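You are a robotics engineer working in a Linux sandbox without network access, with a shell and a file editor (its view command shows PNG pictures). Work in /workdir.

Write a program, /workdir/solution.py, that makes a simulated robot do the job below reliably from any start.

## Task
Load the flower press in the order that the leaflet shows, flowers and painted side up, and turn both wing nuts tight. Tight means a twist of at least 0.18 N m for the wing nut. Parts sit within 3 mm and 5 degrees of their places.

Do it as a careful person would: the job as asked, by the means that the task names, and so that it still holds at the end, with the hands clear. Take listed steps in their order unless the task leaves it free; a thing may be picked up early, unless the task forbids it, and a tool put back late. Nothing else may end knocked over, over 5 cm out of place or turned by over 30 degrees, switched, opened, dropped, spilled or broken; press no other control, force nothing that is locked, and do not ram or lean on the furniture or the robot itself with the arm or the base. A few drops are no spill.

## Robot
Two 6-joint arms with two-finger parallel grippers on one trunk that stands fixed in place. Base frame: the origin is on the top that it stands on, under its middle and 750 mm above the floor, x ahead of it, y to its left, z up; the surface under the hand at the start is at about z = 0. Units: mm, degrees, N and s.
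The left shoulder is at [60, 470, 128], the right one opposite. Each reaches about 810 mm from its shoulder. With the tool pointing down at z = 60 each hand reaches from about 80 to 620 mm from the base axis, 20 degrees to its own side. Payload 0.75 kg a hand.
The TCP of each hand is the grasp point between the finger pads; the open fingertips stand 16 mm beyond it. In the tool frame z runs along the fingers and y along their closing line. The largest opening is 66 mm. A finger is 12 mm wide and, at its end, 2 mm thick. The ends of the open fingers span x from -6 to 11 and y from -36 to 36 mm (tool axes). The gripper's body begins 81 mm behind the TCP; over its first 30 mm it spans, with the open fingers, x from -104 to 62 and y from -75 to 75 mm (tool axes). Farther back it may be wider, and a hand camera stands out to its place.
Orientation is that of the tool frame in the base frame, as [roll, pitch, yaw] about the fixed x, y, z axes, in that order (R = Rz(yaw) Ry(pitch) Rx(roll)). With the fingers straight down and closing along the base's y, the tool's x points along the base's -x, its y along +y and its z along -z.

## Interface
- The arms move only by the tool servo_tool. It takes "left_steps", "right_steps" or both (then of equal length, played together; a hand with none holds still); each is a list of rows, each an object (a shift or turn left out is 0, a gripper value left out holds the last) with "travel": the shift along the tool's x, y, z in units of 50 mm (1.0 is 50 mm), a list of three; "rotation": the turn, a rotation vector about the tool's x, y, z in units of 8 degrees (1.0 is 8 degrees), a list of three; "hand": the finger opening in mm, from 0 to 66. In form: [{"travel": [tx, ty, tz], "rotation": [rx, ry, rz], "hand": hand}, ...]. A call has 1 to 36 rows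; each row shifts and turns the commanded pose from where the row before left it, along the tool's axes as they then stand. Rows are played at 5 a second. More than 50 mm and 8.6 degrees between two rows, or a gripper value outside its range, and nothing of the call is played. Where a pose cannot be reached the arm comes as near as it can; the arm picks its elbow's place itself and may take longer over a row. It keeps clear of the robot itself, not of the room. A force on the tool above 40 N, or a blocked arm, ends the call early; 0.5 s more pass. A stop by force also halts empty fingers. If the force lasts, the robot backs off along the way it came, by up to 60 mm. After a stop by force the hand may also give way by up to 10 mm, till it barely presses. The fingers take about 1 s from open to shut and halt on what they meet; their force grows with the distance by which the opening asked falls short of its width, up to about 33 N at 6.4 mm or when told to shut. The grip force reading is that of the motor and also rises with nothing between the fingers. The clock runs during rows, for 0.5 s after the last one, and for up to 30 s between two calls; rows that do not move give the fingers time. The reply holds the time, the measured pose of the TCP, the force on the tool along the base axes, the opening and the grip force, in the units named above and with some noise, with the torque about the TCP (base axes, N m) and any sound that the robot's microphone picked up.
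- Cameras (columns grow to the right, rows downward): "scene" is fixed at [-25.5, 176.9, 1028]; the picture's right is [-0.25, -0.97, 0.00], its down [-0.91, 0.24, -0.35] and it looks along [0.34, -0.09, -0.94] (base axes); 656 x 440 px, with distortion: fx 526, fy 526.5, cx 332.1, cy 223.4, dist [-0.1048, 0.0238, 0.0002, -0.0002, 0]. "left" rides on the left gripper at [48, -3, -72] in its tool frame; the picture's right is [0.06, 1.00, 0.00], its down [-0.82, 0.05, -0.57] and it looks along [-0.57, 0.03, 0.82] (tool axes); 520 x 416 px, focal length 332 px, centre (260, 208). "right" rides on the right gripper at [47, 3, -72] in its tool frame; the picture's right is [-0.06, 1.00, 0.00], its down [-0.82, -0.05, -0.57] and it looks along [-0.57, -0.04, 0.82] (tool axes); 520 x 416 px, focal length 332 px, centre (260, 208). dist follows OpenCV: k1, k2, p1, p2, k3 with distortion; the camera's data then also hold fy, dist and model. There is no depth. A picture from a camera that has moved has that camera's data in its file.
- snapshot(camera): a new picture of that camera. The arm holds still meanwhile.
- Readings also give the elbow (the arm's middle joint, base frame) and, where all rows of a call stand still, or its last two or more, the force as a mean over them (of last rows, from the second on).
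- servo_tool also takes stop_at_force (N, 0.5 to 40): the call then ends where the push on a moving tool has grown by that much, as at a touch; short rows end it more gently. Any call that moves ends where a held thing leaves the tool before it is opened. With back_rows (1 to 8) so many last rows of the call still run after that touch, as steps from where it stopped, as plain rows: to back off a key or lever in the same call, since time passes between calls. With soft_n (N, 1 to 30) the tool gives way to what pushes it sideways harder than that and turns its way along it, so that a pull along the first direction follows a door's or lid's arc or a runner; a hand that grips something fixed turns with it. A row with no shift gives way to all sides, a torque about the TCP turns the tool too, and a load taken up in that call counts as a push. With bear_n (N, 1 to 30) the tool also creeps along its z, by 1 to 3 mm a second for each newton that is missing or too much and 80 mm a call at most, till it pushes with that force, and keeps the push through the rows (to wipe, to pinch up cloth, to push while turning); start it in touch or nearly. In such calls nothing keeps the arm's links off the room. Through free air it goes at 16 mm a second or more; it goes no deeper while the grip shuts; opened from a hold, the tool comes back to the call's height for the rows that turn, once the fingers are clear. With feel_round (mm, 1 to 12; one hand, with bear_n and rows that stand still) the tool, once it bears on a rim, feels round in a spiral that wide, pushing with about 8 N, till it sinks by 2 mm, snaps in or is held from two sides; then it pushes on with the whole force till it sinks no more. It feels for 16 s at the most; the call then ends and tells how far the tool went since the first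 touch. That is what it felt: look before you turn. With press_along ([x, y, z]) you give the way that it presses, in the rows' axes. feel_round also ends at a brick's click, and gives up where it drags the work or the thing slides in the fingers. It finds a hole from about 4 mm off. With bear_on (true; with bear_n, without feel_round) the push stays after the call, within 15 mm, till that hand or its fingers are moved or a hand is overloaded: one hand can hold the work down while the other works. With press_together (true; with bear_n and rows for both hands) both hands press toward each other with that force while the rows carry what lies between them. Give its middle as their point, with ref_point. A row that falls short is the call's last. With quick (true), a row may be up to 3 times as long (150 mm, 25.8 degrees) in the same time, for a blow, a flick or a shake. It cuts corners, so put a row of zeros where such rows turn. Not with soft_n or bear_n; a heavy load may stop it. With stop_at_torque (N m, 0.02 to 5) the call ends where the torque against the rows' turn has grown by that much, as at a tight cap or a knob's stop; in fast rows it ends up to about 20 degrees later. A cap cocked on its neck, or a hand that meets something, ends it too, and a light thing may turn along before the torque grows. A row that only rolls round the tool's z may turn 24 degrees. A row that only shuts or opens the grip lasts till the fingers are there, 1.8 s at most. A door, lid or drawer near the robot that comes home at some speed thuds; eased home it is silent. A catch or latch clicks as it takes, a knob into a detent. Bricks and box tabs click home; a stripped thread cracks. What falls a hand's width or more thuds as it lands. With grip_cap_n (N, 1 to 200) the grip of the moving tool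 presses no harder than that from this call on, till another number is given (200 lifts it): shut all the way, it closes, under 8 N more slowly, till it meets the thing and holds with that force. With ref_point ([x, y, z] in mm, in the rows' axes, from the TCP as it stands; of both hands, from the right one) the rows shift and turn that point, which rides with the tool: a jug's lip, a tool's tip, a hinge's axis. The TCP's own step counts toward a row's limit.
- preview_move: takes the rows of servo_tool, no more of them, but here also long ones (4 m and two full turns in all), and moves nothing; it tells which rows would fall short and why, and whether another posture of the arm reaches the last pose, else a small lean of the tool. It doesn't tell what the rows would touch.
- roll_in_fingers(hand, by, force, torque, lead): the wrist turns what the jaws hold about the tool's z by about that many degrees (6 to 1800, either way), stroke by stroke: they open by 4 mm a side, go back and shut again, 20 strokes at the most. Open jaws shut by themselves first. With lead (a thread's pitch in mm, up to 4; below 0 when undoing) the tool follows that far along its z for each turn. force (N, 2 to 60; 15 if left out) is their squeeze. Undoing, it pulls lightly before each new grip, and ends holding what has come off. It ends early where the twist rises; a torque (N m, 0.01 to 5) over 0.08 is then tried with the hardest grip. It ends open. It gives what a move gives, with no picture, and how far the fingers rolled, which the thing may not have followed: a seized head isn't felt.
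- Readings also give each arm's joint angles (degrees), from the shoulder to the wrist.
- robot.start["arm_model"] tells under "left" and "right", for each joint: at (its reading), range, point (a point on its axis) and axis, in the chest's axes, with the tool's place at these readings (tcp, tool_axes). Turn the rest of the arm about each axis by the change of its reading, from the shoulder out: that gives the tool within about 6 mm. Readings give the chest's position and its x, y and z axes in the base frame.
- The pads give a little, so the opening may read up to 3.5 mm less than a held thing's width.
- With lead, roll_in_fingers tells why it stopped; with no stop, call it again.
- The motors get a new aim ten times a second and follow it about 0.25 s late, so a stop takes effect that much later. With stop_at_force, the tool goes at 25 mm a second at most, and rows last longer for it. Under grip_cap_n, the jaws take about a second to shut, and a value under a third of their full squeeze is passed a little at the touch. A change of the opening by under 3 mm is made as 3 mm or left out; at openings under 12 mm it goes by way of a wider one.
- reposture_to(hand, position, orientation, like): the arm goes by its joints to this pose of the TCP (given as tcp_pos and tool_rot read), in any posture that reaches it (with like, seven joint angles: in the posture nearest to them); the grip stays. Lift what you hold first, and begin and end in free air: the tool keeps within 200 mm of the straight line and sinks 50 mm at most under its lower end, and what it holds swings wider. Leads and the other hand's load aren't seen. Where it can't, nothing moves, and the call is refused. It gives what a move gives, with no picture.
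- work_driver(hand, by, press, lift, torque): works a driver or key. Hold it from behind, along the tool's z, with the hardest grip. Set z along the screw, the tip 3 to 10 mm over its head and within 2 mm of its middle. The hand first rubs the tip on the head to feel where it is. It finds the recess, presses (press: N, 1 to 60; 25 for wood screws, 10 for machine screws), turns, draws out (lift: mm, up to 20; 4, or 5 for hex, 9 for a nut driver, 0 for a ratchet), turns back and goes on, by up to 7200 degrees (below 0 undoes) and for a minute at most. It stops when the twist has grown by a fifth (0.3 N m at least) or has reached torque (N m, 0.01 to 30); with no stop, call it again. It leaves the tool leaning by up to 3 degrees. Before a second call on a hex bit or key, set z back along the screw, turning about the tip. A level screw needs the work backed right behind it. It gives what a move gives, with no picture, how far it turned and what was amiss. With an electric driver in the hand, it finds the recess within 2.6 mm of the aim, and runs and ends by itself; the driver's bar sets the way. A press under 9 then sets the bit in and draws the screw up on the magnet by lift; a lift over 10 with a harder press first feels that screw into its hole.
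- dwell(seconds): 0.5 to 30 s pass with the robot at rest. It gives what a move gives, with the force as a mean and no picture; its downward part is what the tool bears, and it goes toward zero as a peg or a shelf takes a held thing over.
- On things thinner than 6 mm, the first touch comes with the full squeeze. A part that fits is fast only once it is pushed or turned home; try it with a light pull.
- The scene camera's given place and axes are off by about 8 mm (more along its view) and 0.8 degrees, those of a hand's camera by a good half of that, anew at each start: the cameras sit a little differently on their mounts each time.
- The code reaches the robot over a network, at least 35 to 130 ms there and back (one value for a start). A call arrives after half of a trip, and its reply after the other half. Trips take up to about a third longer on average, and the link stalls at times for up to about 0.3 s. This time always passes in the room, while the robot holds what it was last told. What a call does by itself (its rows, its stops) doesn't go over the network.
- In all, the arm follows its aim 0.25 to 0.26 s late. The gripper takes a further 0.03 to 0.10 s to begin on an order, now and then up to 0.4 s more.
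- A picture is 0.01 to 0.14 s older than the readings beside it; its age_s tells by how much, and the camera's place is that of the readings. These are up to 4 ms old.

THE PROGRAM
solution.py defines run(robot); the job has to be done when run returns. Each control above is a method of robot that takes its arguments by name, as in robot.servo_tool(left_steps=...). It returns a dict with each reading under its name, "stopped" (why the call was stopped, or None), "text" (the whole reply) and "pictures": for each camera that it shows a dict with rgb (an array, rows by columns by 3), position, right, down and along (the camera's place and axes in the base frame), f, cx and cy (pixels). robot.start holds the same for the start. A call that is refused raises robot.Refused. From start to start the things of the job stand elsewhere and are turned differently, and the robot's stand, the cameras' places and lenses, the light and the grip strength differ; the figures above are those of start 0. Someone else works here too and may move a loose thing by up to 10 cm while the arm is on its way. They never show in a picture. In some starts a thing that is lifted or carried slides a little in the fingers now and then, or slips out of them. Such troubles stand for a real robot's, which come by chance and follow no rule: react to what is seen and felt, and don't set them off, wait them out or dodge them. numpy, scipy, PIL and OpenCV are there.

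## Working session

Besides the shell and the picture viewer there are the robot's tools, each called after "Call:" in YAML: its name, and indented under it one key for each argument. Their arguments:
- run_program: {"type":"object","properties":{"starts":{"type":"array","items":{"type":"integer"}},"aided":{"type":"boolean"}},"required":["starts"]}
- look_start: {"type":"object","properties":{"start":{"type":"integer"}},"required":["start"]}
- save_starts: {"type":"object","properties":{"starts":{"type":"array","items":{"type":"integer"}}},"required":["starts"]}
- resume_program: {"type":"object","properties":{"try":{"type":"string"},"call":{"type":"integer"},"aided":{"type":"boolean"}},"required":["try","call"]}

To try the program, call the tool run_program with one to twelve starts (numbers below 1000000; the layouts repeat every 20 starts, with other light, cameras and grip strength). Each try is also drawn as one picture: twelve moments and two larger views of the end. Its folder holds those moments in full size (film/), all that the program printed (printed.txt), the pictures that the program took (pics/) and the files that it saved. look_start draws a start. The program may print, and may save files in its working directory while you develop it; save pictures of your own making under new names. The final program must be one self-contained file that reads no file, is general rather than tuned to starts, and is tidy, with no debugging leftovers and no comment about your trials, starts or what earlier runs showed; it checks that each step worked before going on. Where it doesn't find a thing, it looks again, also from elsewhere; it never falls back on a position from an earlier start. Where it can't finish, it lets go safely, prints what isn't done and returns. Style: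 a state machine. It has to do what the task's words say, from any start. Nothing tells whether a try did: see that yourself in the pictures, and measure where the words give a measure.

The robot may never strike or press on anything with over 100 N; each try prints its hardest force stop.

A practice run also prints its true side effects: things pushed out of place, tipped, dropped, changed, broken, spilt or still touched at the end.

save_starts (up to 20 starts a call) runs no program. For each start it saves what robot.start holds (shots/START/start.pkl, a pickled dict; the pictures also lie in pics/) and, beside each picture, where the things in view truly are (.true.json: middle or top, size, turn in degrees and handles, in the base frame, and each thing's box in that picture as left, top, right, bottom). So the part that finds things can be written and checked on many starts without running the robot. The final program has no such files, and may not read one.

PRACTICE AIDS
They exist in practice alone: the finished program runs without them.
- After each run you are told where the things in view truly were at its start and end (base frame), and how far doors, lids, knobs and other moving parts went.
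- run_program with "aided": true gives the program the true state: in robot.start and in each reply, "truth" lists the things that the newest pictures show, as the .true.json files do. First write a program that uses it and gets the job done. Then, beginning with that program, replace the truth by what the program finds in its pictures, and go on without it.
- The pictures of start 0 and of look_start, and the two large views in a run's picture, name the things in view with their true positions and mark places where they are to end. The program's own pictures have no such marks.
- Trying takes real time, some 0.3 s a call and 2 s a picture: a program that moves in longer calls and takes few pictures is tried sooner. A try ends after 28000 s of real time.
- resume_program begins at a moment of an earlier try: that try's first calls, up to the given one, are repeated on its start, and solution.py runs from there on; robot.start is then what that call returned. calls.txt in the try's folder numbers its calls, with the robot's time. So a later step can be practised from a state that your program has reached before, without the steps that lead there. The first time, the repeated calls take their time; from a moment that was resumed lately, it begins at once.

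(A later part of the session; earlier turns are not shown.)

```bash
cd /workdir; cat src/c_arm.py src/g_nuts.py
```

```text
# ---------------------------------------------------------------- arms

class Link:
    """The robot, and its latest readings."""

    def __init__(self, robot):
        self.robot, self.reply, self.leaflet = robot, robot.start, None

    def servo(self, **arguments):
        self.reply = self.robot.servo_tool(**arguments)
        return self.reply["stopped"]

    def clear(self, points, margin):
        """Whether all these points keep this far from the leaflet."""
        if self.leaflet is None:
            return True
        x, y, z = np.atleast_2d(apply(inv(self.leaflet), points)).T
        behind = x > z * np.tan(np.radians(LEAFLET_LEAN)) - margin
        return not (behind & (abs(y) < LEAFLET_WIDTH / 2 + margin) & (z < LEAFLET_HEIGHT + margin)).any()

    def picture(self, side):
        return self.robot.snapshot(camera=side)["pictures"][side]


class Arm:
    """One arm with its camera. It takes true poses and keeps track of the pose last commanded."""

    # The errors: six joint offsets, the sag of shoulder and elbow, the camera's shift and turn on its mount.
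    ERROR_SPREAD = np.array([0.7, 1.0, 1.0, 3.0, 3.0, 3.0, 0.5, 0.5, 4.0, 4.0, 8.0, 0.4, 0.4, 0.4])

    def __init__(self, link, side):
        start = link.robot.start
        self.link, self.side, self.sign = link, side, 1 if side == "left" else -1
        self.chain, self.other = Chain(start, side), None
        self.aim, self.adrift = self.chain.tool.copy(), False
        self.q = self.chain.home.copy()
        self.nominal_mount = inv(self.chain.tool) @ camera_pose(start["pictures"][side])
        self.errors, self.doubt = np.zeros(14), 15.0
        self.white = np.ones(3, np.float32)
        self.finger_fit, self.sightings = None, []

    # Where the arm is

    @property
    def mount(self):
        return self.nominal_mount @ twist(self.errors[8:])

    def joint_errors(self, q):
        _, _, points = self.chain.forward(q)
        reach = np.linalg.norm(points[4, :2] - points[[1, 2], :2], axis=1)
        return self.errors[:6] + np.r_[0, self.errors[6:8] * (reach - 330) / 330, 0, 0, 0]

    def true_pose(self, q):
        return self.chain.pose(q + self.joint_errors(q))

    def solve(self, pose, near=None):
        """The joint readings at which the tool truly has this pose; None if out of reach."""
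        q = self.chain.inverse(pose, near)
        return None if q is None else q - self.joint_errors(q - self.errors[:6])

    def reaches(self, pose, margin=3.0):
        return self.link.clear(apply(pose, HAND_POINTS), 12) and self.chain.margin(self.solve(pose)) > margin

    @property
    def pose(self):
        return self.true_pose(self.q)

    @property
    def opening(self):
        return self.link.reply[self.side + "_gripper_width"]

    def outward(self, position):
        """The heading from the shoulder to a place: the wrist's roll is at its middle there."""
        way = np.asarray(position)[:2] - self.chain.shoulder[:2]
        return np.degrees(np.arctan2(way[1], way[0]))

    @property
    def command(self):
        """The joint readings last commanded."""
        return self.chain.inverse(self.aim, self.q) - BAND_MIDDLE

    # Moving

    def rows(self, poses, step, swing):
        rows = []
        for pose in poses:
            way, about = pose[:3, 3] - self.aim[:3, 3], rotvec(inv(self.aim) @ pose)
            count = int(max(1, np.ceil(np.linalg.norm(way) / step), np.ceil(np.linalg.norm(about) / swing)))
            for _ in range(count):
                travel = self.aim[:3, :3].T @ way / count
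                rows.append({"travel": (travel / 50).tolist(), "rotation": (about / count / 8).tolist()})
                self.aim = self.aim @ frame(rot(about / count), travel)
        return rows

    def play(self, rows, **options):
        """Plays rows; returns why they were stopped, or None."""
        stopped = None
        while rows and not stopped:
            stopped = self.link.servo(**{self.side + "_steps": rows[:36]}, **options)
            rows = rows[36:]
        for arm in (self, self.other):
            read = read_pose(self.link.reply, arm.side)
            arm.q = arm.chain.inverse(read, np.array(self.link.reply[arm.side + "_joint angles"])[Chain.MOVING])
            if stopped:
                arm.aim, arm.adrift = read, True
        if stopped:
            self.aim = self.chain.pose(self.q + BAND_MIDDLE)
        return stopped

    def follow(self, joints, step=48.0, swing=8.4, rest=0, hand=None, **options):
        """Commands these joint readings in turn, each allowing for the middle of the friction band."""
        rows = self.rows([self.chain.pose(q + BAND_MIDDLE) for q in joints], step, swing) + [{} for _ in range(rest)]
        if hand is not None:
            rows[0]["hand"] = hand
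        return self.play(rows, **options)

    def line(self, start, pose, step):
        """Joint readings along a straight line from the readings start to a true pose."""
        goal = self.solve(pose)
        if self.chain.margin(goal) < 0:
            raise Trouble(f"the {self.side} hand cannot reach {np.round(pose[:3, 3])}")
        a, b = self.chain.pose(start), self.chain.pose(goal)
        count = int(max(1, np.ceil(np.linalg.norm(b[:3, 3] - a[:3, 3]) / step), np.ceil(np.abs(goal - start).max() / 9),
                        np.ceil(np.linalg.norm(rotvec(inv(a) @ b)) / 7.5)))
        path = []
        for t in np.arange(1, count + 1) / count:
            between = start + t * (goal - start)
            q = self.chain.inverse(frame(self.chain.pose(between)[:3, :3], a[:3, 3] + t * (b - a)[:3, 3]), between)
            path.append(between if self.chain.margin(q) < 0 else q)
        return path

    def path(self, poses, step):
        path = [self.q]
        for pose in poses:
            path += self.line(path[-1], pose, step)
        return path[1:]

    def move(self, *poses, step=35.0, **options):
        return self.follow(self.path(poses, step), **options)

    def raised(self, pose, height):
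        """A pose lifted to this height, and drawn toward the shoulder as far as the reach requires."""
        pose = shift(z=height - pose[2, 3]) @ pose
        inward = unit((self.chain.shoulder - pose[:3, 3]) * [1, 1, 0])
        return next((shift(*inward * way) @ pose for way in range(0, 120, 8)
                     if self.reaches(shift(*inward * way) @ pose)), pose)

    def travel(self, pose, height=TRAVEL_Z, **options):
        """Goes to a pose by way of a height that clears the bolts, and round the leaflet."""
        ways = [self.raised(end, height) for end in (self.pose, pose) if end[2, 3] < height - 15]
        if not all(self.link.clear(apply(self.true_pose(q), HAND_POINTS), 10) for q in self.path(ways + [pose], 35)):
            start, end = (self.raised(end, max(height, end[2, 3])) for end in (self.pose, pose))
            ways = [start, *(shift(min(0, 410 - way[0, 3])) @ way for way in (start, end)), end]
        if self.move(*ways, pose, **options):
            raise Trouble(f"the {self.side} arm was stopped on its way")
        if self.adrift and pose[2, 3] > 95:
            self.anchor()

    @staticmethod
    def shaking(q, count=12):
        """A dying quiver of all joints, which leaves each near the middle of its friction band."""
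        return [q + size * BAND for size in np.linspace(3.2, 1.0, count) * (-1) ** np.arange(count)] + [q]

    def hover(self, pose, within, lever=0.0, rounds=4):
        """Shakes the arm to rest at a pose in free air; returns the joint command that holds it there.

        It goes on till the miss, in the tool's axes, is small against within (x, y, z); a degree of yaw counts
        as lever millimetres. The first round aims high, since an outstretched arm sags.
        """
        reach = np.linalg.norm((pose[:3, 3] - self.chain.shoulder)[:2])
        goal, bias = self.solve(pose), -SHOULDER * max(0.0, reach - 250) / 400
        path = self.line(self.q, pose, 20.0)
        for count in range(1, rounds + 1):
            command = goal + bias
            if self.follow(path + self.shaking(command), rest=1):
                raise Trouble(f"the {self.side} arm was stopped while lining up")
            miss = untwist(inv(pose) @ self.pose)
            if np.linalg.norm(miss[:3] / within) + lever * abs(miss[5]) / within[1] < 1:
                break
            path, bias = [], bias + (goal - self.q) / count
        return command

    def down(self, q):
        """The turn of the shoulder alone that lowers the tool by a millimetre; the other joints stay put in it."""
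        return -SHOULDER / self.chain.jacobian(q)[1][2, 1]

    def sink(self, command, way, quiver=0.0, rows=12):
        """Lowers the tool by the shoulder from where this command holds it; returns the new command.

        A quiver of the other joints lets a held part find its way sideways.
        """
        end = command + SHOULDER * (self.q + BAND - command) + way * self.down(self.q)
        path = [command + t * (end - command) + quiver * (t > 0.3) * (-1) ** i * BAND * (1 - SHOULDER)
                for i, t in enumerate(np.arange(1, rows + 1) / rows)]
        self.follow(path + [end])
        return end

    def rise(self, command, way):
        """Lifts the tool by the shoulder alone; returns the new command."""
        end = command + SHOULDER * (self.q - BAND - command) - way * self.down(self.q)
        self.follow([command + t * (end - command) for t in (0.25, 0.5, 0.75, 1.0)], rest=1)
        return end

    def ease(self, command):
        """Takes the drive off the shoulder, so that the tool neither creeps on nor presses."""
        self.follow([command + SHOULDER * (self.q - command)])

    def touch_down(self, pose, rise, within):
        """Lines up this far above a pose and lowers the tool into it, or onto what is in the way."""
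        goal = self.solve(pose)
        command = self.hover(self.true_pose(goal - rise * self.down(goal)), within)
        for more in (0.0, 2.0, 4.0):
            left = (self.pose - pose)[2, 3]
            if left > 0.7:
                command = self.sink(command, min(left + more, 7 if more else rise + 6), rows=2 + int(left / 4))
        self.ease(command)

    def anchor(self):
        """Makes the commanded pose known again after a call that was stopped."""
        read = self.chain.pose(self.q)
        angles = [np.arctan2(read[2, 1], read[2, 2]), -np.arcsin(read[2, 0]), np.arctan2(read[1, 0], read[0, 0])]
        try:
            self.link.reply = self.link.robot.reposture_to(
                hand=self.side, position=read[:3, 3].tolist(), orientation=np.degrees(angles).tolist(),
                like=self.link.reply[self.side + "_joint angles"])
            self.aim, self.adrift = read, False
        except self.link.robot.Refused:
            pass

    def roll(self, angle, step=22.5):
        """Rows that turn the tool about its own axis; a positive angle does a nut up."""
        count = int(np.ceil(abs(angle) / step))
        self.aim = self.aim @ turn(Z, angle)
        return [{"rotation": [0, 0, angle / count / 8]} for _ in range(count)]

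    def grip(self, opening, force=200):
        self.play([{"hand": float(opening)}, {}, {}], grip_cap_n=force)
        return self.opening

    # Seeing

    def look(self):
        return View(self, self.link.picture(self.side), self.opening)

    def gaze(self, spot, yaw, distance, pitch=25.0, lead=0.2):
        """The tool pose from which the camera sees a spot, lead (radians) above the picture's middle."""
        pose = pointing_down((0, 0, 0), yaw, pitch)
        return shift(*(np.asarray(spot) - apply(pose @ self.mount, unit(Z - lead * Y) * distance))) @ pose

    def measure_fingers(self, view):
        """Finds the camera's place on its mount, and its white, from open fingers over the bare table."""
        grey = cv2.GaussianBlur(view.raw.max(2).astype(np.float32), (0, 0), 1.0)
        light = np.percentile(grey, 75)
        view.free = np.ones_like(view.free)
        view.lab = np.dstack([np.minimum(grey / light, 0.7) * 60, 0 * grey, 0 * grey]).astype(np.float32)
        outline, best = finger_outline(view.opening), (-np.inf, None)
        grid = np.arange(-13, 13.1, 0.7)
        offsets = np.array([(x, y, 0) for x in grid for y in grid])
        for depth in range(-26, 27, 2):
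            pose = shift(z=depth) @ inv(self.nominal_mount)
            points, _, across = view.trace(outline, pose)
            tried = view.project(apply(pose, points) + offsets[:, None])
            rise = view.sample(view.lab, tried + 3 * across) - view.sample(view.lab, tried - 3 * across)
            score = rise[..., 0].sum(1)
            best = max(best, (score.max(), shift(*offsets[score.argmax()]) @ pose), key=lambda entry: entry[0])
        fit = view.fit(outline, best[1], [9, 9, 9, 0.4, 0.4, 0.4])
        if not fit.good(0.7):
            return False
        self.finger_fit = fit
        self.errors[8:] = untwist(inv(self.nominal_mount) @ inv(fit.pose))
        pixels = view.raw[view.free_of_fingers() & (grey > 0.75 * light)].astype(np.float32) + 1
        ratios = pixels / pixels[:, 1:2]
        plain = (abs(np.log(ratios[:, 0])) < 0.13) & (abs(np.log(ratios[:, 2])) < 0.14)
        unclipped = plain & (pixels.max(1) < 254)
        self.white = np.median(ratios[unclipped if unclipped.sum() > 3000 else plain], 0)
        return True

    def note(self, view, name, z, fit):
        """Keeps a sighting of a thing that lies level at height z, for calibrate()."""
        slack = np.linalg.inv(fit.firmness + 1e-4 * np.eye(6)) + np.diag([0.15] * 3 + [0.05] * 3) ** 2
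        self.sightings.append((view.q, name, z, fit.seen, np.linalg.cholesky(np.linalg.inv(slack)).T))

    def calibrate(self):
        """Fits the arm's errors to all sightings; returns the things' poses and the typical misfit."""
        places = {}
        for q, name, z, seen, _ in self.sightings:
            pose = self.true_pose(q) @ self.mount @ seen
            places.setdefault(name, flat(*pose[:2, 3], z, heading(pose)))
        names = list(places)
        finger_weight = np.linalg.cholesky(np.linalg.inv(
            np.linalg.inv(self.finger_fit.firmness + 1e-4 * np.eye(6)) + np.diag([0.4] * 3 + [0.3] * 3) ** 2)).T

        def placed(x):
            return {name: places[name] @ flat(*x[14 + 3 * i:16 + 3 * i], 0, x[16 + 3 * i]) for i, name in enumerate(names)}

        def misfits(x):
            self.errors, poses, cameras, out = x[:14], placed(x), {}, []
            mount = self.mount
            for q, name, _, seen, weight in self.sightings:
                if id(q) not in cameras:
                    cameras[id(q)] = self.true_pose(q) @ mount
                error = untwist(inv(cameras[id(q)] @ seen) @ poses[name])
                if abs(error[5]) > 90 or np.abs(error[3:]).max() > 90:
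                    error = untwist(inv(cameras[id(q)] @ seen) @ poses[name] @ turn(Z, 180))
                out.append(weight @ error)
            return np.array(out)

        def residuals(x):
            body = (misfits(x) * trust[:, None]).ravel()
            fingers = finger_weight @ untwist(inv(self.finger_fit.pose) @ inv(self.mount))
            return np.r_[body, fingers, (x[:14] - usual) / self.ERROR_SPREAD, x[14:] / 100]

        usual = np.r_[self.errors[0], np.zeros(13)]
        x, trust = np.r_[self.errors, np.zeros(3 * len(names))], np.ones(len(self.sightings))
        for _ in range(5):
            x, _ = gauss_newton(residuals, x, 1)
            sizes = np.linalg.norm(misfits(x), axis=1)
            trust = 1 / np.sqrt(1 + (sizes / max(4.0, 1.5 * np.median(sizes))) ** 2)
        return placed(x), np.median(sizes)


    # Wing nuts

    def glints(self, view):
        """Where a view shows brass other than on the bolts, be it on the table or on the press."""
        spots = []
        for z in (8.0, BASE_TOP + self.stack + 8):
            bolts = [view.on_level(view.pixels(self.bolt(end, BOLT_TOP - BASE_TOP)[:3, 3]), z)
                     for end in (1, -1) if self.covered[end < 0] > THICKNESS["nut"]]
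            for spot in view.brass_spots(z):
                x, y, _ = abs(apply(inv(self.base), spot))
                if ((x < PLATE_LENGTH / 2 and y < PLATE_WIDTH / 2) == (z > 8) and self.link.clear(spot, 0)
                        and all(np.linalg.norm(spot - bolt) > 25 for bolt in bolts)
                        and np.linalg.norm((spot - view.arm.chain.shoulder)[:2]) < 620):
                    spots.append(spot)
        return spots

    def find_nut(self, hand):
        """The pose of a loose nut, measured from two sides, and a view of it from above."""
        tried = []
        for overview in itertools.chain([None], hand.sweep([(370, 420), (540, 400), (540, 260)], 300, 10)):
            hand.glints = self.glints(overview) if overview else hand.glints
            while hand.glints:
                spot = hand.glints.pop(0)
                if any(np.linalg.norm(spot - other) < 20 for other in tried):
                    continue
                tried.append(spot)
                views = [hand.view_from(spot, hand.outward(spot), 170, pitch) for pitch in (-10, 22)][::-1]
                near = sorted(self.glints(views[0]), key=lambda seen: np.linalg.norm(seen - spot)) if all(views) else []
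                hand.glints[:0] = near
                if near and np.linalg.norm(near[0] - spot) < 30:
                    poses = [flat(*near[0], yaw) @ turn(Y, lean) @ shift(z=-NUT_MIDDLE)
                             for lean in (0, 25, 75, 95, 114) for yaw in range(0, 360 if lean else 180, 10)]
                    fit = locate_nut(views, nut_outline, poses, np.array([X, Y]), (6, 6, 6, 10, 15, 10))
                    self.hook("nut", hand, fit, views)
                    if fit.good(0.65, 50):
                        return fit.pose, views[0]
        return None, None

    def nut_grasp(self, hand, nut, point, across, depth, opening, floor):
        """The most upright pose within reach that has a point of a nut between the pads; None if there is none."""
        down = -nut[:3, 2] if tilt(nut) < 30 else -Z
        for lean in (0, -10, 10, -20, 20, -30, 30):
            grasps = [above_floor(astride(point, s * across, rot(across * lean) @ down, depth), opening, floor)
                      for s in (1, -1)]
            grasps = [grasp for grasp in grasps if hand.reaches(grasp) and hand.reaches(shift(z=25) @ grasp)]
            if grasps:
                return min(grasps, key=lambda grasp: abs(hand.solve(grasp)[5]))
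        return None

    def seize_nut(self, hand, nut, grasp, opening, width, force=200):
        """Takes a nut in this pose after a last look, and lifts it; returns its pose in the tool's frame."""
        hand.travel(shift(z=25) @ grasp, height=grasp[2, 3] + 50, step=25, hand=OPEN, rest=2)
        view = hand.look()
        fit = triangulate([view], nut_outline, nut, (3, 3, 1.5, 3, 3, 3), (14, 9, 6, 4, 3, 2))
        self.hook("before", hand, view, fit, nut)
        if not fit.good(0.5, 25):
            raise Trouble("the wing nut is not where it was")
        move = shift(*(fit.pose - nut)[:2, 3])
        hand.grip(opening)
        hand.touch_down(move @ grasp, 21, (1.3, 1.5, 5))
        held = inv(hand.pose) @ move @ nut
        self.hook("landed", hand, untwist(inv(move @ grasp) @ hand.pose), hand.link.reply[hand.side + "_wrist_force"])
        hand.take("wing nut", width, force)
        self.hook("gripped", hand, width, held, hand.opening)
        hand.move(shift(z=25) @ grasp, step=10, rest=2)
        if hand.opening < width / 2:
            raise Trouble("the wing nut has slipped out")
        return held

    def take_by_hub(self, hand, nut, view):
        """Takes a lying nut by its hub's faces, with a finger between the wings; None if there is no room for that."""
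        hub, across = apply(nut, Z * HUB_MIDDLE), unit(nut[:3, 2] * [1, 1, 0])
        way = flat(*hub[:2], TRAY_RIM, np.degrees(np.arctan2(across[1], across[0])))
        tray, table = (view.share(view.colour(name), way, 36, 12)[0] for name in ("tray", "plain"))
        floor, on_tray = hub[2] - 4, tray > 0.1 and (table < 0.04 or hub[2] > HUB_R + TRAY_FLOOR - 2)
        self.hook("room", hand, hub, tray, table, view.share(view.colour("tray"), way, 21, 10)[0])
        if on_tray and table > 0.04:
            floor = TRAY_RIM + 0.5
        elif not on_tray and view.share(view.colour("tray"), way, 21, 10)[0] > 0.06:
            return None
        grasp = self.nut_grasp(hand, nut, hub, across, 11, 21, floor)
        return None if grasp is None else self.seize_nut(hand, nut, grasp, 21, 12.5, 12)

    def take_by_wings(self, hand, nut, force):
        """Takes a nut by its wing tips; returns its pose in the tool's frame if it is fit to go onto a bolt."""
        floor = apply(nut, np.vstack(nut_bodies()))[:, 2].min()
        grasp = self.nut_grasp(hand, nut, nut[:3, 3], nut[:3, 1], 4, 48, floor + 1.5 * (tilt(nut) < 45))
        if grasp is None:
            raise Trouble("a wing nut lies out of reach")
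        held = self.seize_nut(hand, nut, grasp, 48, NUT_SPAN - 0.5, force)
        return self.nut_in_hand(hand, held)

    def nut_in_hand(self, hand, held):
        """Measures a nut held by its wing tips near this pose; None if it sits askew or is not to be seen."""
        view = hand.look()
        held = shift(y=-held[1, 3]) @ held @ turn(Z, 180 * (held[1, 1] < 0))
        fit = view.held("nut", held, (2, 1, 2, 6, 10, 4))
        self.hook("held", hand, view, fit)
        return fit.pose if fit.good(0.6, 25) and tilt(fit.pose) > 165 else None

    def lay_aside(self, hand, nut, view):
        """Lays the nut just taken from this pose on the barest ground near by."""
        ways = [shift(*rot(Z * (hand.outward(nut[:3, 3]) + swing)) @ X * 45) for swing in range(60, 301, 20)]
        place = hand.taken_from
        way = min(ways, key=lambda way: view.clutter(way @ shift(*nut[:3, 3]), 40, 40) + 9 * (not hand.reaches(way @ place))
                  + 9 * (1 - view.share(view.free, way @ shift(*nut[:3, 3]), 40, 40)[1]))
        hand.move(way @ hand.pose, way @ shift(z=5) @ place, step=12, rest=2)
        hand.let_go(56)
        hand.back_out(70)
        hand.glints.insert(0, apply(way @ nut, Z * NUT_MIDDLE))

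    def hand_over(self, giver, held):
        """Passes a nut held by its hub to the other hand, which takes it by its wing tips; returns how it holds it."""
        taker, meeting = giver.other, pointing_down((WORK_X, giver.sign * 125, 110), giver.sign * 55, -40)
        wings, lean = np.sign(held[1, 2]), 0.7 * np.degrees(np.arcsin(held[2, 2]))
        held = (shift(PAD_X, 0, 11) @ turn(X, wings * lean)
                @ frame(np.c_[Z * wings, X, Y * wings], Y * -wings * HUB_MIDDLE))
        giver.travel(meeting @ frame(np.diag([wings, -wings, -1]), (PAD_X, 0, 4)) @ inv(held), step=25, rest=2)
        if giver.opening < 5:
            raise Trouble("the wing nut has slipped out")
        nut = giver.pose @ held
        taker.travel(meeting @ shift(z=-45), height=110, hand=OPEN, rest=3)
        for _ in range(4):
            view = taker.look()
            poses = [nut @ turn(Z, yaw) @ turn(Y, lean) @ turn(X, roll)
                     for yaw in range(-36, 37, 9) for lean in range(-18, 19, 9) for roll in range(-24, 25, 12)]
            fit = locate_nut([view], wings_outline, poses, view.camera[:3, :2].T, (5, 5, 4, 6, 6, 8))
            self.hook("pass", taker, view, fit, nut)
            nut = fit.pose if fit.good(0.7, 20) else nut
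            grasp = astride(nut[:3, 3], nut[:3, 1] * np.sign(nut[:3, 1] @ meeting[:3, 1]), -nut[:3, 2], 4)
            if (abs(untwist(inv(grasp) @ taker.pose)) < (2.5, 4, 3, 9, 9, 9)).all():
                break
            taker.hover(grasp, (1.5, 2, 2))
        else:
            raise Trouble("the hands do not line up")
        held = inv(taker.pose) @ nut
        taker.take("wing nut", NUT_SPAN - 0.5)
        taker.taken_from = pointing_down((130, taker.sign * 170, 4 + THICKNESS["nut"]), 0)
        giver.let_go(44)
        giver.move(giver.pose @ shift(z=-60), step=12)
        taker.move(pointing_down((WORK_X, taker.sign * 20, 140), 0), step=25, rest=2)
        return self.nut_in_hand(taker, held)

    def hold_press(self, hand, end):
        """Presses the closed fingertips onto the corner of the base at this end."""
        corner = self.bolt(end) @ shift(end * 27, hand.sign * 32)
        pose = corner @ pointing_down((0, 0, 0), -hand.sign * 90, -35) @ shift(*-FINGER[2])
        hand.travel(shift(0, hand.sign * 30, 60) @ pose, height=70, hand=0.0)
        hand.sink(hand.hover(shift(z=8) @ pose, (2, 2, 4)), 22, rows=6)
        self.hook("pressing", hand, pose)
        if abs((hand.pose - pose)[2, 3]) > 6.5:
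            raise Trouble("the fingertips have missed the base")

    def nut_on(self, hand, end):
        """Looks from above at the nut on a bolt; returns its pose, or None if there is none."""
        top = self.bolt(end, BOLT_TOP + 7 - BASE_TOP)
        for swing in (0, 50, -50):
            yaw = hand.outward(top[:3, 3])
            hand.travel(flat(*top[:2, 3], TRAVEL_Z + 12, yaw) @ pointing_down(-15 * X, swing), hand=50.0, rest=2)
            view = hand.look()
            fit = locate_nut([view], nut_outline, [top @ turn(Z, yaw) for yaw in range(0, 180, 10)], np.array([X, Y]),
                             (3, 3, 3, 0.5, 0.5, 8))
            self.hook("nut", hand, fit, [view])
            if (fit.good(0.65, 25) and np.linalg.norm((fit.pose - top)[:3, 3]) < 16
                    and view.share(view.colour("brass"), fit.pose, 3, NUT_SPAN - 4)[0] > 0.2):
                return fit.pose
        return None

    def meet_nut(self, hand, nut):
        """Lines the open fingers up with the wing tips of a nut on its bolt; returns the nut's pose, or None."""
        for count in range(5):
            x, y, z = (inv(hand.pose) @ nut)[:3, 3]
            if z > 15 or np.hypot(x, y) > 3.6:
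                if z < 15:
                    hand.back_out(nut[2, 3] + TIP_Z + 12)
                grasp = pointing_down(nut[:3, 3] + Z * (NUT_DEPTH + 1), heading(levelled(nut, 0, hand.outward(nut[:3, 3]) + 10)))
                hand.touch_down(grasp, TIP_Z + 7 - NUT_DEPTH, (1.5, 1.5, 5))
            elif z > NUT_DEPTH + 2.5:
                hand.ease(hand.sink(hand.command, z - NUT_DEPTH + count - 1, rows=2))
            elif z < NUT_DEPTH - 3.5:
                hand.ease(hand.rise(hand.command, NUT_DEPTH - z + count))
            view = hand.look()
            fit = view.held("nut", inv(hand.pose) @ levelled(nut, nut[2, 3], heading(hand.pose) + 180), (2, 2, 1.5, 1, 1, 8))
            self.hook("meet", hand, view, fit)
            if not fit.good(0.6, 25):
                return None
            nut, (x, y, z) = hand.pose @ fit.pose, fit.pose[:3, 3]
            if np.hypot(x, y) < 3.6 and NUT_DEPTH - 4 < z < NUT_DEPTH + 3.5:
                return nut
        return None

    def stroke_nut(self, hand, nut, end):
        """Turns a nut through one stroke of the wrist; returns its new pose, and whether it is tight."""
        error = wrap(heading(hand.pose) - heading(nut), 180)
        sweep, turned, twists = 150 - hand.q[5] - error, 0.0, [0.0]
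        gripping = hand.roll(error) + [{"hand": 0.0}]
        if self.turned[end] + sweep < FREE_RUN:
            turned = sweep
            stopped = hand.play(gripping + hand.roll(sweep), stop_at_torque=0.3, grip_cap_n=200)
        else:
            stopped = hand.play(gripping, grip_cap_n=200)
            while not stopped and hand.opening > 26 and twists[-1] < TIGHT and turned < sweep + 10 * (twists[-1] > 0.15):
                step = np.clip((TIGHT + 0.04 - twists[-1]) / 0.014, 7, 23)
                stopped, turned = hand.play(hand.roll(step, 24)), turned + step
                twists.append(self.link.reply[hand.side + "_wrist_torque"][2])
        self.hook("stroke", hand, self.turned[end], turned, twists, stopped, hand.opening)
        self.turned[end] = max(self.turned[end] + turned, FREE_RUN * bool(stopped))
        if stopped:
            raise Trouble("the wrist was stopped while turning a nut")
        clean = hand.opening > 26
        tight = clean and twists[-1] >= TIGHT
        hand.play([{"hand": 48.0}] + (hand.roll(-180) if clean and not tight else [{}, {}]))
        return nut @ flat(0, 0, -turned / 360 * PITCH, -turned) if clean else None, tight
```

```bash
cd /workdir; cat runs/043_start21/out.txt | cut -c1-200 | awk '/STATE fetch_nut/{p=1} p' | head -120; cat hk.py | head -120
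```

```text
STATE fetch_nut ('nut', 1) t 648 call 343 real 770 [278.91   0.84  -5.24] [([272.0, 1.0, 41.0], 175.0, 0)]
  nut 657 [ 355.77 -449.91   11.57  107.97   91.25  -15.32] 0.87 140.0 [([347.0, -451.0, 12.0], 108.0, 90), ([497.0, -472.0, 9.0], 170.0, 77)]
  room 657 [ 344.52 -453.48   11.82] 0.6073901168699187 0.0 0.35817771849593494
  before 661 [ 0.02 -0.53  0.17] 0.95 80.0
  landed 673 [ 2.24 -0.04  1.45  0.59  0.25  0.11] [-3.1, -0.3, -0.4]
  gripped 12.5 [ 0.24 11.94 10.68] 13.0
STATE pass_nut ('nut', 1) t 676 call 358 real 800 [278.91   0.84  -5.24] [([272.0, 1.0, 41.0], 175.0, 0)]
  pass 686 [ -1.33   2.48  -2.45 -22.66  -0.99   5.56] in tool [  -2.23   -5.39   53.78   -0.49   32.97 -170.8 ] 0.95 36.0 12.1
  pass 694 [ 1.43  0.33  0.14  1.83 -0.22 -0.52] in tool [  3.5   -0.41   2.6    0.47   2.74 179.38] 0.95 38.0 12.1
  held 702 [ 3.91 -0.12  3.32 -0.25 -0.68  0.13] 0.94 50.0 [([260.0, 21.0, 117.0], -90.0, 2), ([497.0, -472.0, 9.0], 170.0, 77)]
STATE fit_nut ('nut', 1) t 702 call 370 real 834 [278.91   0.84  -5.24] [([272.0, 1.0, 41.0], 175.0, 0)]
  hover 718 [-0.26 -0.68 -1.96  0.  ] held [ 3.9  -0.08  3.34 -0.21 -0.49  0.13]
  end [5.47] 0.96 47.0 [ 4.43 -0.16 -2.28 -1.21  0.23  0.14]
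  nut 727 [346.66  -4.4   90.89 -95.22   0.53  -0.11] 0.87 58.0 [([340.0, -4.0, 85.0], -95.0, 0), ([497.0, -472.0, 9.0], 170.0, 77)]
STATE fetch_nut ('nut', -1) t 727 call 383 real 894 [278.29   1.16  -5.1 ] [([272.0, 2.0, 41.0], 176.0, 0)]
  nut 741 [ 501.68 -468.56   10.68  169.27   76.52   25.55] 0.9 128.0 [([340.0, -4.0, 85.0], -95.0, 0), ([497.0, -472.0, 9.0], 170.0, 77)]
  room 741 [ 498.27 -479.51    7.93] 0.13112137957317074 0.3277756605691057 0.013252667682926829
  before 744 [ 0.65 -0.28 -0.17] 0.79 55.0
  landed 766 [-2.72  1.41 -9.26 -0.36 -0.84 -0.2 ] [2.3, 0.6, 10.1]
  gripped 12.5 [ 5.45  9.97 18.49] 8.8
STATE pass_nut ('nut', -1) t 769 call 405 real 936 [278.29   1.16  -5.1 ] [([272.0, 2.0, 41.0], 176.0, 0)]
  pass 778 [ 5.69  3.63 -2.56 -1.92 14.11 23.47] in tool [   0.04   -7.19   49.04   21.78    1.17 -154.76] 0.91 32.0 8.8
  pass 790 [ 1.2  -0.18 -0.82  2.69 -8.02  0.21] in tool [   4.58    1.48    5.12  -12.72   -3.83 -179.12] 0.98 40.0 8.8
  held 799 [ 6.07 -0.26  5.11 -1.69  7.28  0.66] 0.91 48.0 [([340.0, -4.0, 85.0], -95.0, 0), ([256.0, 23.0, 112.0], -90.0, 7)]
STATE fit_nut ('nut', -1) t 799 call 417 real 984 [278.29   1.16  -5.1 ] [([272.0, 2.0, 41.0], 176.0, 0)]
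  hover 814 [-0.15 -0.16 -2.39  0.03] held [ 6.19 -0.27  4.82 -1.53  7.36  0.65]
  end [5.81] 0.92 44.0 [ 6.15 -0.23 -0.15 -1.46  5.79  0.67]
  nut 824 [210.07   6.75  90.95 -95.64   0.39   0.1 ] 0.92 59.0 [([340.0, -3.0, 85.0], -95.0, 0), ([204.0, 8.0, 85.0], -95.0, 0)]
STATE tighten None t 824 call 430 real 1034 [278.57   2.11  -4.75] [([272.0, 2.0, 41.0], 175.0, 0)]
  pressing 839 [ 0.51 -0.89  2.06] [-9.9, 10.8, 20.2]
  nut 842 [210.86   9.57  89.05 -98.29   0.11   0.02] 0.85 53.0 [([340.0, -5.0, 85.0], -95.0, 0), ([204.0, 7.0, 85.0], -96.0, 0)]
  meet 855 q6 -102 [ -0.75   0.89 -17.05  -0.62   1.58   1.68] 0.92 70.0 [210.03   9.14  90.44] [([272.0, 1.0, 41.0], 175.0, 0)]
  meet 857 q6 -102 [ -0.48   1.05 -18.94  -0.98   1.64   1.56] 0.88 68.0 [210.19   8.87  90.43] [([272.0, 1.0, 41.0], 175.0, 0)]
  meet 860 q6 -102 [ -0.42   1.49 -19.13  -0.77   1.63   1.68] 0.88 68.0 [210.09   8.71  90.42] [([272.0, 1.0, 41.0], 175.0, 0)]
  meet 863 q6 -102 [ -0.28   0.93 -17.29  -0.72   1.62   1.85] 0.89 68.0 [210.25   9.06  90.36] [([272.0, 1.0, 41.0], 174.0, 0)]
  meet 865 q6 -102 [ -0.49   1.34 -16.85  -0.54   1.48   2.05] 0.92 70.0 [210.16   9.14  90.31] [([272.0, 1.0, 41.0], 174.0, 0)]
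  nut 870 [211.43   8.99  89.48  81.4    0.08   0.01] 0.85 53.0 [([340.0, -6.0, 85.0], -96.0, 0), ([205.0, 7.0, 85.0], -96.0, 0)]
  meet 883 q6 -101 [ -0.38   0.2  -19.47  -0.77   1.55   1.86] 0.83 64.0 [210.4    8.94  90.47] [([273.0, 1.0, 41.0], 174.0, 0)]
  meet 886 q6 -101 [ -0.52  -0.32 -19.07  -0.97   1.3    1.82] 0.92 71.0 [210.54   9.    90.46] [([273.0, 1.0, 41.0], 174.0, 0)]
  meet 888 q6 -101 [ -0.86   0.34 -17.75  -0.73   1.2    1.68] 0.86 66.0 [210.36   8.6   90.54] [([273.0, 1.0, 41.0], 174.0, 0)]
  meet 891 q6 -101 [ -0.26  -0.65 -19.06  -1.07   1.35   1.8 ] 0.88 68.0 [210.73   9.22  90.64] [([273.0, 1.0, 41.0], 174.0, 0)]
  meet 894 q6 -101 [ -0.05   0.28 -18.89  -0.85   1.43   1.68] 0.87 67.0 [210.34   8.81  90.42] [([273.0, 1.0, 41.0], 174.0, 0)]
  nut 898 [211.7    8.8   89.86  81.14   0.12  -0.04] 0.84 53.0 [([340.0, -6.0, 85.0], -96.0, 0), ([205.0, 7.0, 85.0], -97.0, 0)]
  meet 912 q6 -101 [ -0.96  -0.23 -19.24  -0.94   1.55   2.01] 0.86 66.0 [210.82   9.05  90.44] [([273.0, 0.0, 41.0], 174.0, 0)]
  meet 914 q6 -101 [ -0.71  -0.52 -19.95  -1.28   1.59   1.88] 0.84 65.0 [210.64   8.9   90.26] [([273.0, 0.0, 41.0], 174.0, 0)]
  meet 917 q6 -101 [ -0.75  -0.02 -20.    -1.17   1.57   1.98] 0.88 68.0 [210.71   8.97  90.21] [([273.0, 0.0, 41.0], 174.0, 0)]
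  meet 920 q6 -101 [ -0.77  -0.29 -19.93  -1.27   1.52   2.05] 0.84 65.0 [210.82   8.97  90.32] [([273.0, 0.0, 41.0], 174.0, 0)]
  meet 922 q6 -101 [ -0.5   -0.89 -18.3   -1.21   1.49   1.91] 0.84 65.0 [210.86   9.02  90.48] [([273.0, 0.0, 41.0], 174.0, 0)]
  nut 927 [211.46   9.03  89.74  81.11   0.04  -0.  ] 0.84 53.0 [([340.0, -7.0, 85.0], -96.0, 0), ([205.0, 7.0, 85.0], -97.0, 0)]
  meet 940 q6 -101 [ -1.01  -0.7  -19.94  -1.23   1.34   1.71] 0.87 67.0 [210.81   8.88  90.3 ] [([273.0, 0.0, 41.0], 174.0, 0)]
  meet 943 q6 -101 [ -0.65  -0.03 -20.08  -1.03   1.53   2.03] 0.86 66.0 [210.72   9.01  90.3 ] [([273.0, 0.0, 41.0], 174.0, 0)]
  meet 945 q6 -101 [ -0.94   0.04 -20.03  -1.12   1.26   1.88] 0.88 68.0 [210.64   8.89  90.31] [([273.0, 0.0, 41.0], 174.0, 0)]
  meet 948 q6 -101 [ -0.7   -0.19 -19.85  -1.04   1.23   2.17] 0.88 68.0 [210.82   9.15  90.73] [([273.0, 0.0, 41.0], 174.0, 0)]
  meet 950 q6 -101 [ -0.36   0.13 -20.13  -1.1    0.85   2.02] 0.91 70.0 [211.     8.92  90.31] [([273.0, 0.0, 41.0], 174.0, 0)]
  nut 955 [211.98   9.19  89.36  80.66   0.07  -0.07] 0.84 53.0 [([341.0, -7.0, 85.0], -96.0, 0), ([205.0, 7.0, 85.0], -97.0, 0)]
  meet 968 q6 -101 [ -1.51  -0.04 -20.    -1.11   1.6    1.81] 0.86 66.0 [210.88   8.94  90.33] [([273.0, 0.0, 41.0], 174.0, 0)]
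  meet 971 q6 -101 [ -1.41   0.36 -20.16  -1.25   1.54   1.68] 0.9 69.0 [210.91   8.97  90.29] [([273.0, 0.0, 41.0], 174.0, 0)]
  meet 974 q6 -101 [ -1.19  -0.02 -20.33  -0.99   1.58   1.92] 0.83 64.0 [210.8    9.16  90.06] [([273.0, 0.0, 41.0], 174.0, 0)]
  meet 976 q6 -101 [ -1.48   0.11 -18.59  -0.85   1.43   2.02] 0.86 66.0 [210.83   8.89  90.4 ] [([273.0, 0.0, 41.0], 174.0, 0)]
  meet 979 q6 -101 [ -1.04   0.13 -17.34  -0.57   1.46   1.91] 0.87 67.0 [210.69   8.69  90.58] [([273.0, 0.0, 41.0], 174.0, 0)]
  nut 984 [212.02   9.71  88.83  80.68   0.14  -0.08] 0.87 53.0 [([341.0, -7.0, 85.0], -96.0, 0), ([205.0, 7.0, 85.0], -97.0, 0)]
  meet 997 q6 -101 [ -1.07   0.35 -20.04  -1.03   1.43   2.17] 0.83 64.0 [210.61   9.09  90.45] [([273.0, 0.0, 41.0], 174.0, 0)]
  meet 1000 q6 -101 [ -0.83   0.16 -20.09  -1.17   1.5    2.07] 0.87 67.0 [211.01   9.01  90.41] [([273.0, 0.0, 41.0], 174.0, 0)]
  meet 1002 q6 -101 [ -0.65   0.39 -19.88  -1.11   1.59   2.02] 0.87 67.0 [210.76   9.09  90.22] [([273.0, 0.0, 41.0], 174.0, 0)]
  meet 1005 q6 -101 [ -0.53   0.95 -18.55  -0.8    1.49   2.12] 0.9 69.0 [210.58   8.99  91.21] [([273.0, 0.0, 41.0], 174.0, 0)]
  meet 1008 q6 -101 [ -0.48   0.98 -17.13  -0.73   1.51   1.97] 0.88 67.0 [210.71   9.12  90.49] [([273.0, 0.0, 41.0], 174.0, 0)]
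  nut 1012 [212.08   9.29  89.23 -99.65   0.04   0.03] 0.85 53.0 [([341.0, -7.0, 85.0], -97.0, 0), ([205.0, 7.0, 85.0], -97.0, 0)]
  meet 1026 q6 -101 [ -1.21   0.64 -16.24  -0.37   1.3    2.33] 0.92 71.0 [210.81   8.77  90.28] [([273.0, 0.0, 41.0], 174.0, 0)]
  meet 1028 q6 -101 [ -0.92  -0.08 -17.89  -0.85   1.51   2.22] 0.88 68.0 [210.94   8.99  90.82] [([273.0, 0.0, 41.0], 174.0, 0)]
  meet 1031 q6 -101 [ -1.05   0.01 -19.21  -0.92   1.49   2.26] 0.88 68.0 [210.88   8.77  90.71] [([273.0, 0.0, 41.0], 174.0, 0)]
  meet 1034 q6 -101 [ -0.79  -0.38 -19.17  -1.06   1.59   2.32] 0.9 69.0 [210.93   9.09  90.48] [([273.0, 0.0, 41.0], 174.0, 0)]
  meet 1036 q6 -101 [ -0.76   0.81 -15.93  -0.58   1.22   2.19] 0.92 70.0 [211.04   8.79  90.39] [([273.0, 0.0, 41.0], 174.0, 0)]
  nut 1041 [211.99   8.95  89.74  80.69   0.13  -0.  ] 0.87 55.0 [([341.0, -7.0, 85.0], -97.0, 0), ([205.0, 7.0, 85.0], -97.0, 0)]
  meet 1054 q6 -100 [ -0.79   1.2  -17.27  -0.77   1.26   1.99] 0.86 65.0 [210.81   8.74  90.39] [([273.0, 0.0, 41.0], 174.0, 0)]
  meet 1057 q6 -100 [ -0.6    1.33 -18.67  -0.83   1.49   2.12] 0.88 68.0 [210.83   9.05  90.42] [([273.0, 0.0, 41.0], 174.0, 0)]
  meet 1059 q6 -100 [ -0.86   0.6  -17.71  -0.92   1.37   2.1 ] 0.88 68.0 [211.13   9.02  90.32] [([273.0, 0.0, 41.0], 174.0, 0)]
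  meet 1062 q6 -101 [ -0.6    0.6  -17.06  -0.79   1.37   2.19] 0.88 67.0 [210.84   8.74  90.51] [([273.0, 0.0, 41.0], 174.0, 0)]
  meet 1065 q6 -101 [ -0.67   0.99 -16.39  -0.64   1.48   2.09] 0.89 68.0 [211.11   8.89  90.45] [([273.0, 0.0, 41.0], 174.0, 0)]
  nut 1069 [211.89   9.29  89.05  80.36   0.18  -0.11] 0.86 54.0 [([341.0, -7.0, 85.0], -97.0, 0), ([205.0, 7.0, 85.0], -97.0, 0)]
  meet 1083 q6 -101 [ -1.37  -0.88 -16.11  -0.81   1.14   1.92] 0.91 70.0 [210.73   9.17  90.37] [([273.0, 0.0, 41.0], 174.0, 0)]
  meet 1085 q6 -101 [ -1.62  -0.18 -16.81  -0.99   1.18   1.98] 0.9 69.0 [210.65   9.08  90.37] [([273.0, 0.0, 41.0], 174.0, 0)]
  meet 1088 q6 -100 [ -1.77   0.18 -16.78  -0.89   1.15   2.02] 0.9 69.0 [210.65   9.02  90.45] [([273.0, 0.0, 41.0], 174.0, 0)]
  meet 1090 q6 -100 [ -1.27   0.54 -14.64  -0.39   0.99   2.27] 0.92 70.0 [210.89   9.14  90.43] [([273.0, 0.0, 41.0], 174.0, 0)]
  meet 1093 q6 -100 [ -1.23  -0.53 -17.18  -1.08   1.24   2.03] 0.87 67.0 [210.92   9.01  90.55] [([273.0, 0.0, 41.0], 174.0, 0)]
  nut 1098 [212.18   8.94  89.88 -99.62   0.14   0.06] 0.82 51.0 [([341.0, -7.0, 85.0], -97.0, 0), ([205.0, 7.0, 85.0], -97.0, 0)]
  meet 1114 q6 -101 [ -1.84  -0.39 -13.42  -0.53   1.11   1.92] 0.95 72.0 [210.79   9.17  90.51] [([273.0, 0.0, 41.0], 174.0, 0)]
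  meet 1117 q6 -101 [ -1.86  -0.76 -13.44  -0.64   1.14   2.19] 0.93 71.0 [210.81   9.15  90.52] [([273.0, 0.0, 41.0], 174.0, 0)]
  meet 1120 q6 -100 [ -1.77  -1.11 -14.88  -0.97   1.22   2.19] 0.92 71.0 [211.06   8.99  90.23] [([273.0, 0.0, 41.0], 174.0, 0)]
  meet 1122 q6 -100 [ -1.9    0.12 -14.71  -0.56   1.08   2.22] 0.92 70.0 [210.93   8.98  90.5 ] [([273.0, 0.0, 41.0], 174.0, 0)]
  meet 1125 q6 -100 [ -1.65  -0.74 -15.26  -0.94   1.14   2.13] 0.9 69.0 [210.82   8.82  90.32] [([273.0, 0.0, 41.0], 174.0, 0)]
  nut 1129 [211.9    9.5   89.26  80.21   0.1   -0.08] 0.84 53.0 [([341.0, -7.0, 85.0], -97.0, 0), ([205.0, 7.0, 85.0], -97.0, 0)]
  meet 1142 q6 -100 [ -0.31   0.72 -14.29  -0.35   1.24   2.47] 0.95 72.0 [210.99   8.93  90.34] [([273.0, 0.0, 41.0], 174.0, 0)]
  meet 1145 q6 -100 [  0.03   0.42 -15.42  -0.66   1.43   2.42] 0.93 71.0 [211.1    8.87  90.58] [([273.0, 0.0, 41.0], 174.0, 0)]
  meet 1148 q6 -100 [ -0.22   0.69 -18.23  -1.16   1.55   2.14] 0.94 72.0 [210.95   9.12  90.69] [([273.0, 0.0, 41.0], 174.0, 0)]
  meet 1150 q6 -100 [ -0.28   0.57 -19.48  -1.4    1.58   2.17] 0.88 68.0 [210.91   8.76  90.53] [([273.0, 0.0, 41.0], 174.0, 0)]
  meet 1153 q6 -100 [  0.16   0.76 -17.29  -1.02   1.61   2.38] 0.92 70.0 [211.03   8.95  90.37] [([273.0, 0.0, 41.0], 174.0, 0)]
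  nut 1157 [212.04   9.45  89.35  80.35   0.12  -0.07] 0.83 52.0 [([341.0, -7.0, 85.0], -97.0, 0), ([205.0, 7.0, 85.0], -97.0, 0)]
  meet 1170 q6 -101 [ -0.67   0.04 -16.2   -0.87   1.5    2.07] 0.9 69.0 [211.04   9.    90.33] [([273.0, 0.0, 41.0], 174.0, 0)]
  meet 1173 q6 -101 [ -0.88   0.02 -17.99  -0.95   1.46   2.12] 0.9 69.0 [211.02   8.71  90.49] [([273.0, 0.0, 41.0], 174.0, 0)]
  meet 1176 q6 -101 [ -0.89   0.46 -13.74  -0.25   1.17   2.26] 0.92 70.0 [211.     8.93  90.35] [([273.0, 0.0, 41.0], 174.0, 0)]
  meet 1178 q6 -100 [ -0.92  -0.38 -15.15  -0.63   1.22   2.26] 0.95 72.0 [210.79   8.99  90.33] [([273.0, 0.0, 41.0], 174.0, 0)]
  meet 1181 q6 -100 [ -1.24   0.07 -16.05  -0.73   1.12   2.01] 0.89 68.0 [210.79   8.97  90.92] [([273.0, 0.0, 41.0], 174.0, 0)]
  nut 1186 [211.89   9.24  89.59 -99.61   0.1    0.04] 0.87 54.0 [([341.0, -7.0, 85.0], -97.0, 0), ([205.0, 7.0, 85.0], -97.0, 0)]
  meet 1199 q6 -100 [ -0.21   0.77 -17.61  -0.65   1.3    2.19] 0.91 69.0 [210.98   8.97  90.45] [([273.0, 0.0, 41.0], 174.0, 0)]
  meet 1202 q6 -101 [  0.22   0.98 -15.4   -0.26   1.32   2.22] 0.92 70.0 [211.09   8.87  90.36] [([273.0, 0.0, 41.0], 174.0, 0)]
  meet 1204 q6 -101 [  0.46   0.34 -17.33  -0.74   1.61   2.08] 0.91 69.0 [211.06   8.82  90.58] [([273.0, 0.0, 41.0], 174.0, 0)]
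  meet 1207 q6 -100 [ -0.16   0.44 -15.34  -0.45   1.3    2.33] 0.93 71.0 [210.86   8.89  90.67] [([273.0, 0.0, 41.0], 174.0, 0)]
  meet 1209 q6 -101 [ -0.07   0.59 -12.96  -0.05   1.32   2.36] 0.95 70.0 [210.83   8.93  90.32] [([273.0, 0.0, 41.0], 174.0, 0)]
  nut 1214 [212.1    9.28  88.92  80.56   0.15  -0.04] 0.87 55.0 [([341.0, -7.0, 85.0], -97.0, 0), ([205.0, 7.0, 85.0], -97.0, 0)]
  meet 1227 q6 -101 [ -0.29   0.57 -15.84  -0.46   1.29   2.02] 0.91 69.0 [211.01   8.91  90.37] [([273.0, 0.0, 41.0], 174.0, 0)]
  meet 1230 q6 -101 [ -0.28   0.45 -15.6   -0.45   1.33   2.1 ] 0.92 70.0 [211.03   8.95  90.52] [([273.0, 0.0, 41.0], 174.0, 0)]
  meet 1232 q6 -101 [ -0.53   0.58 -17.15  -0.68   1.18   1.93] 0.91 69.0 [210.95   8.91  90.36] [([273.0, 0.0, 41.0], 174.0, 0)]
  meet 1235 q6 -101 [ -0.1    0.76 -14.49  -0.31   1.06   2.07] 0.95 71.0 [210.86   8.92  90.42] [([273.0, 0.0, 41.0], 174.0, 0)]
  meet 1238 q6 -101 [ -0.51   0.92 -13.7   -0.15   0.94   2.05] 0.96 72.0 [210.88   8.97  90.41] [([273.0, 0.0, 41.0], 174.0, 0)]
  nut 1242 [211.88   9.18  89.55 -99.41   0.06   0.05] 0.85 53.0 [([341.0, -7.0, 85.0], -97.0, 0), ([205.0, 7.0, 85.0], -97.0, 0)]
  meet 1256 q6 -101 [ -1.95   0.   -16.05  -0.72   1.52   1.93] 0.9 69.0 [210.79   9.    90.19] [([273.0, 0.0, 41.0], 174.0, 0)]
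  meet 1258 q6 -101 [ -1.62  -0.47 -16.85  -0.93   1.55   2.06] 0.87 67.0 [211.02   8.89  90.38] [([273.0, 0.0, 41.0], 174.0, 0)]
  meet 1261 q6 -101 [ -1.56  -0.05 -14.58  -0.54   1.46   2.07] 0.91 69.0 [210.97   8.93  90.32] [([273.0, 0.0, 41.0], 174.0, 0)]
  meet 1263 q6 -101 [ -1.71   0.07 -14.87  -0.57   1.42   1.98] 0.91 69.0 [210.92   8.92  90.31] [([273.0, 0.0, 41.0], 174.0, 0)]
  meet 1266 q6 -101 [ -1.52  -0.15 -14.26  -0.5    1.33   2.13] 0.93 71.0 [210.93   9.09  90.5 ] [([273.0, 0.0, 41.0], 174.0, 0)]
from exp1 import *
import traceback
def guarded(f):
    def run(robot):
        try: f(robot)
        except Exception: pr(traceback.format_exc())
    return run
def ntrue(w): return true(w,'nut')
def nxy(p): return np.r_[p[:3,3],np.degrees(np.arctan2(p[1,1],p[0,1])),tilt(p),np.degrees(np.arcsin(p[2,1]))]
class Stop(BaseException): pass
def hooks(w,J,until=None):
    n=[0]; t0=time.time()
    def shot(v,pose,name):
        n[0]+=1; u=np.clip(v.project(pose[:3,3]).astype(int)*2,130,[910,700])
        cv2.imwrite(f'n{n[0]:02d}_{name}.png',draw(v,[(nut_outline,pose)],2)[u[1]-130:u[1]+130,u[0]-130:u[0]+130])
    def hook(what,h,*a):
        while P.LOG: pr('  ringcheck',*P.LOG.pop(0))
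        if what=='state':
            pr('STATE',a[0],(J.parts or [None])[0],'t',round(w.t),'call',w.n,'real',round(time.time()-t0),None if J.base is None else xyh(J.base)[[0,1,3]],true(w,'base')[:1])
            if a[0] not in('survey',):
                with open(f'ck_{w.n}.pkl','wb') as f: Pk(f).dump((w.n,J))
            if until and until(a[0],J): raise Stop
        elif what=='trouble': pr('TROUBLE',round(w.t),'call',w.n,*a,J.link.reply.get('stopped'))
        elif what=='hover':
            on,held=a; pr('  hover',round(w.t),untwist(inv(shift(z=6)@on)@h.pose)[[0,1,2,5]],'held',rd(held))
        elif what=='end':
            on,ends,fit=a; pr('  end',ends,round(fit.share,2),fit.count,rd(fit.pose))
        elif what=='laid':
            v,kind,f,p=a; pr('  laid',kind,(f.pose-p)[:3,3],round(f.share,2),f.count,v.plate_kind(f.pose))
        elif what=='plate':
            f,p,v,kind=a
            if f.pose is not None: pr('  plate',xyh(f.pose),(f.pose-p)[:3,3],round(f.share,2),f.count,v.plate_kind(f.pose))
        elif what=='close':
            f,p=a; pr('  close',(f.pose-p)[:3,3],round(f.share,2),f.count)
        elif what=='ring':
            f,vs,kind=a; pr('  ring',xyh(f.pose),round(f.share,2),f.count,[t[0] for t in true(w,kind)])
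        elif what=='gripped': pr('  gripped',a[0],a[1][:3,3],a[2])
        elif what=='nut':
            f,vs=a[:2]
            if f.pose is None: pr('  nut none'); return
            pr('  nut',round(w.t),nxy(f.pose),round(f.share,2),f.count,*a[2:],ntrue(w)); shot(vs[0],inv(vs[0].camera)@f.pose,'nut')
        elif what=='before':
            v,f,nut=a; pr('  before',round(w.t),(f.pose-nut)[:3,3],round(f.share,2),f.count); shot(v,inv(v.camera)@f.pose,'before')
        elif what=='pass':
            v,f,nut=a
            if f.pose is None: pr('  pass none'); shot(v,inv(v.camera)@nut,'pass')
            else: pr('  pass',round(w.t),untwist(inv(nut)@f.pose),'in tool',rd(inv(h.pose)@f.pose),round(f.share,2),f.count,h.other.opening); shot(v,inv(v.camera)@f.pose,'pass')
        elif what=='held':
            v,f=a; pr('  held',round(w.t),rd(f.pose),round(f.share,2),f.count,ntrue(w)); shot(v,inv(h.mount)@f.pose,'held')
        elif what=='meet':
            v,f=a; pr('  meet',round(w.t),'q6',round(h.q[5]),rd(f.pose),round(f.share,2),f.count,(h.pose@f.pose)[:3,3],true(w,'base'))
        elif what=='pressing':
            pr('  pressing',round(w.t),(h.pose-a[0])[:3,3],J.link.reply[h.side+'_wrist_force'])
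        else: pr(' ',what,round(w.t),*a)
    Bench.hook=staticmethod(hook)
def go(robot,until=None,ck=None,state="survey",over=False):
    w=Wrap(robot); J=load(w,ck) if ck else Job(w)
    if ck:
        J.link.robot=w
        if 'left_tcp_pos' in robot.start: J.link.reply=robot.start
    hooks(w,J,until)
    if over: override(w)
    try: J.run(getattr(J,state)); pr('END',round(w.t),J.undone())
    except Stop: pr('stopped early')
    except Exception: pr(traceback.format_exc())
def override(w):
    """in_place is logged but the truth decides"""
    real=Bench.in_place
    def f(self,hand,kind,end):
        said=real(self,hand,kind,end)
        while P.LOG: pr('  check',*P.LOG.pop(0))
        pose=self.bolt(end,self.stack+self.covered[end<0]*abs(end)+THICKNESS[kind]/2)
        d=min([np.linalg.norm(np.array(t[0])-pose[:3,3]) for t in true(w,kind)]+[99])
        pr('  IN_PLACE',kind,end,said,round(d,1),[t for t in true(w,kind) if np.linalg.norm(np.array(t[0])-pose[:3,3])<60])
        return said or d<7
    Bench.in_place=f
def nuts_only(robot,ck=None):
    """skips plates and rings; stops before tightening"""
    w=Wrap(robot); J=load(w,ck) if ck else Job(w)
    if ck:
        J.link.robot=w
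        if 'left_tcp_pos' in robot.start: J.link.reply=robot.start
        for h in J.hands: h.glints=[]
        J.__dict__.pop('glints',None)
        J.carrier,J.held,J.nut_tries=J.right,None,0
    real=Job.next_step
    def nxt(self):
        if len(self.parts)>2: self.parts=self.parts[-2:]; self.covered=[15.,15.]
        return real(self)
    Job.next_step=nxt
    hooks(w,J,lambda s,J:s=='tighten')
    try: J.run(J.next_step() if ck else J.survey); pr('END',round(w.t),J.undone())
    except Stop: pr('stopped early')
    except Exception: pr(traceback.format_exc())
```

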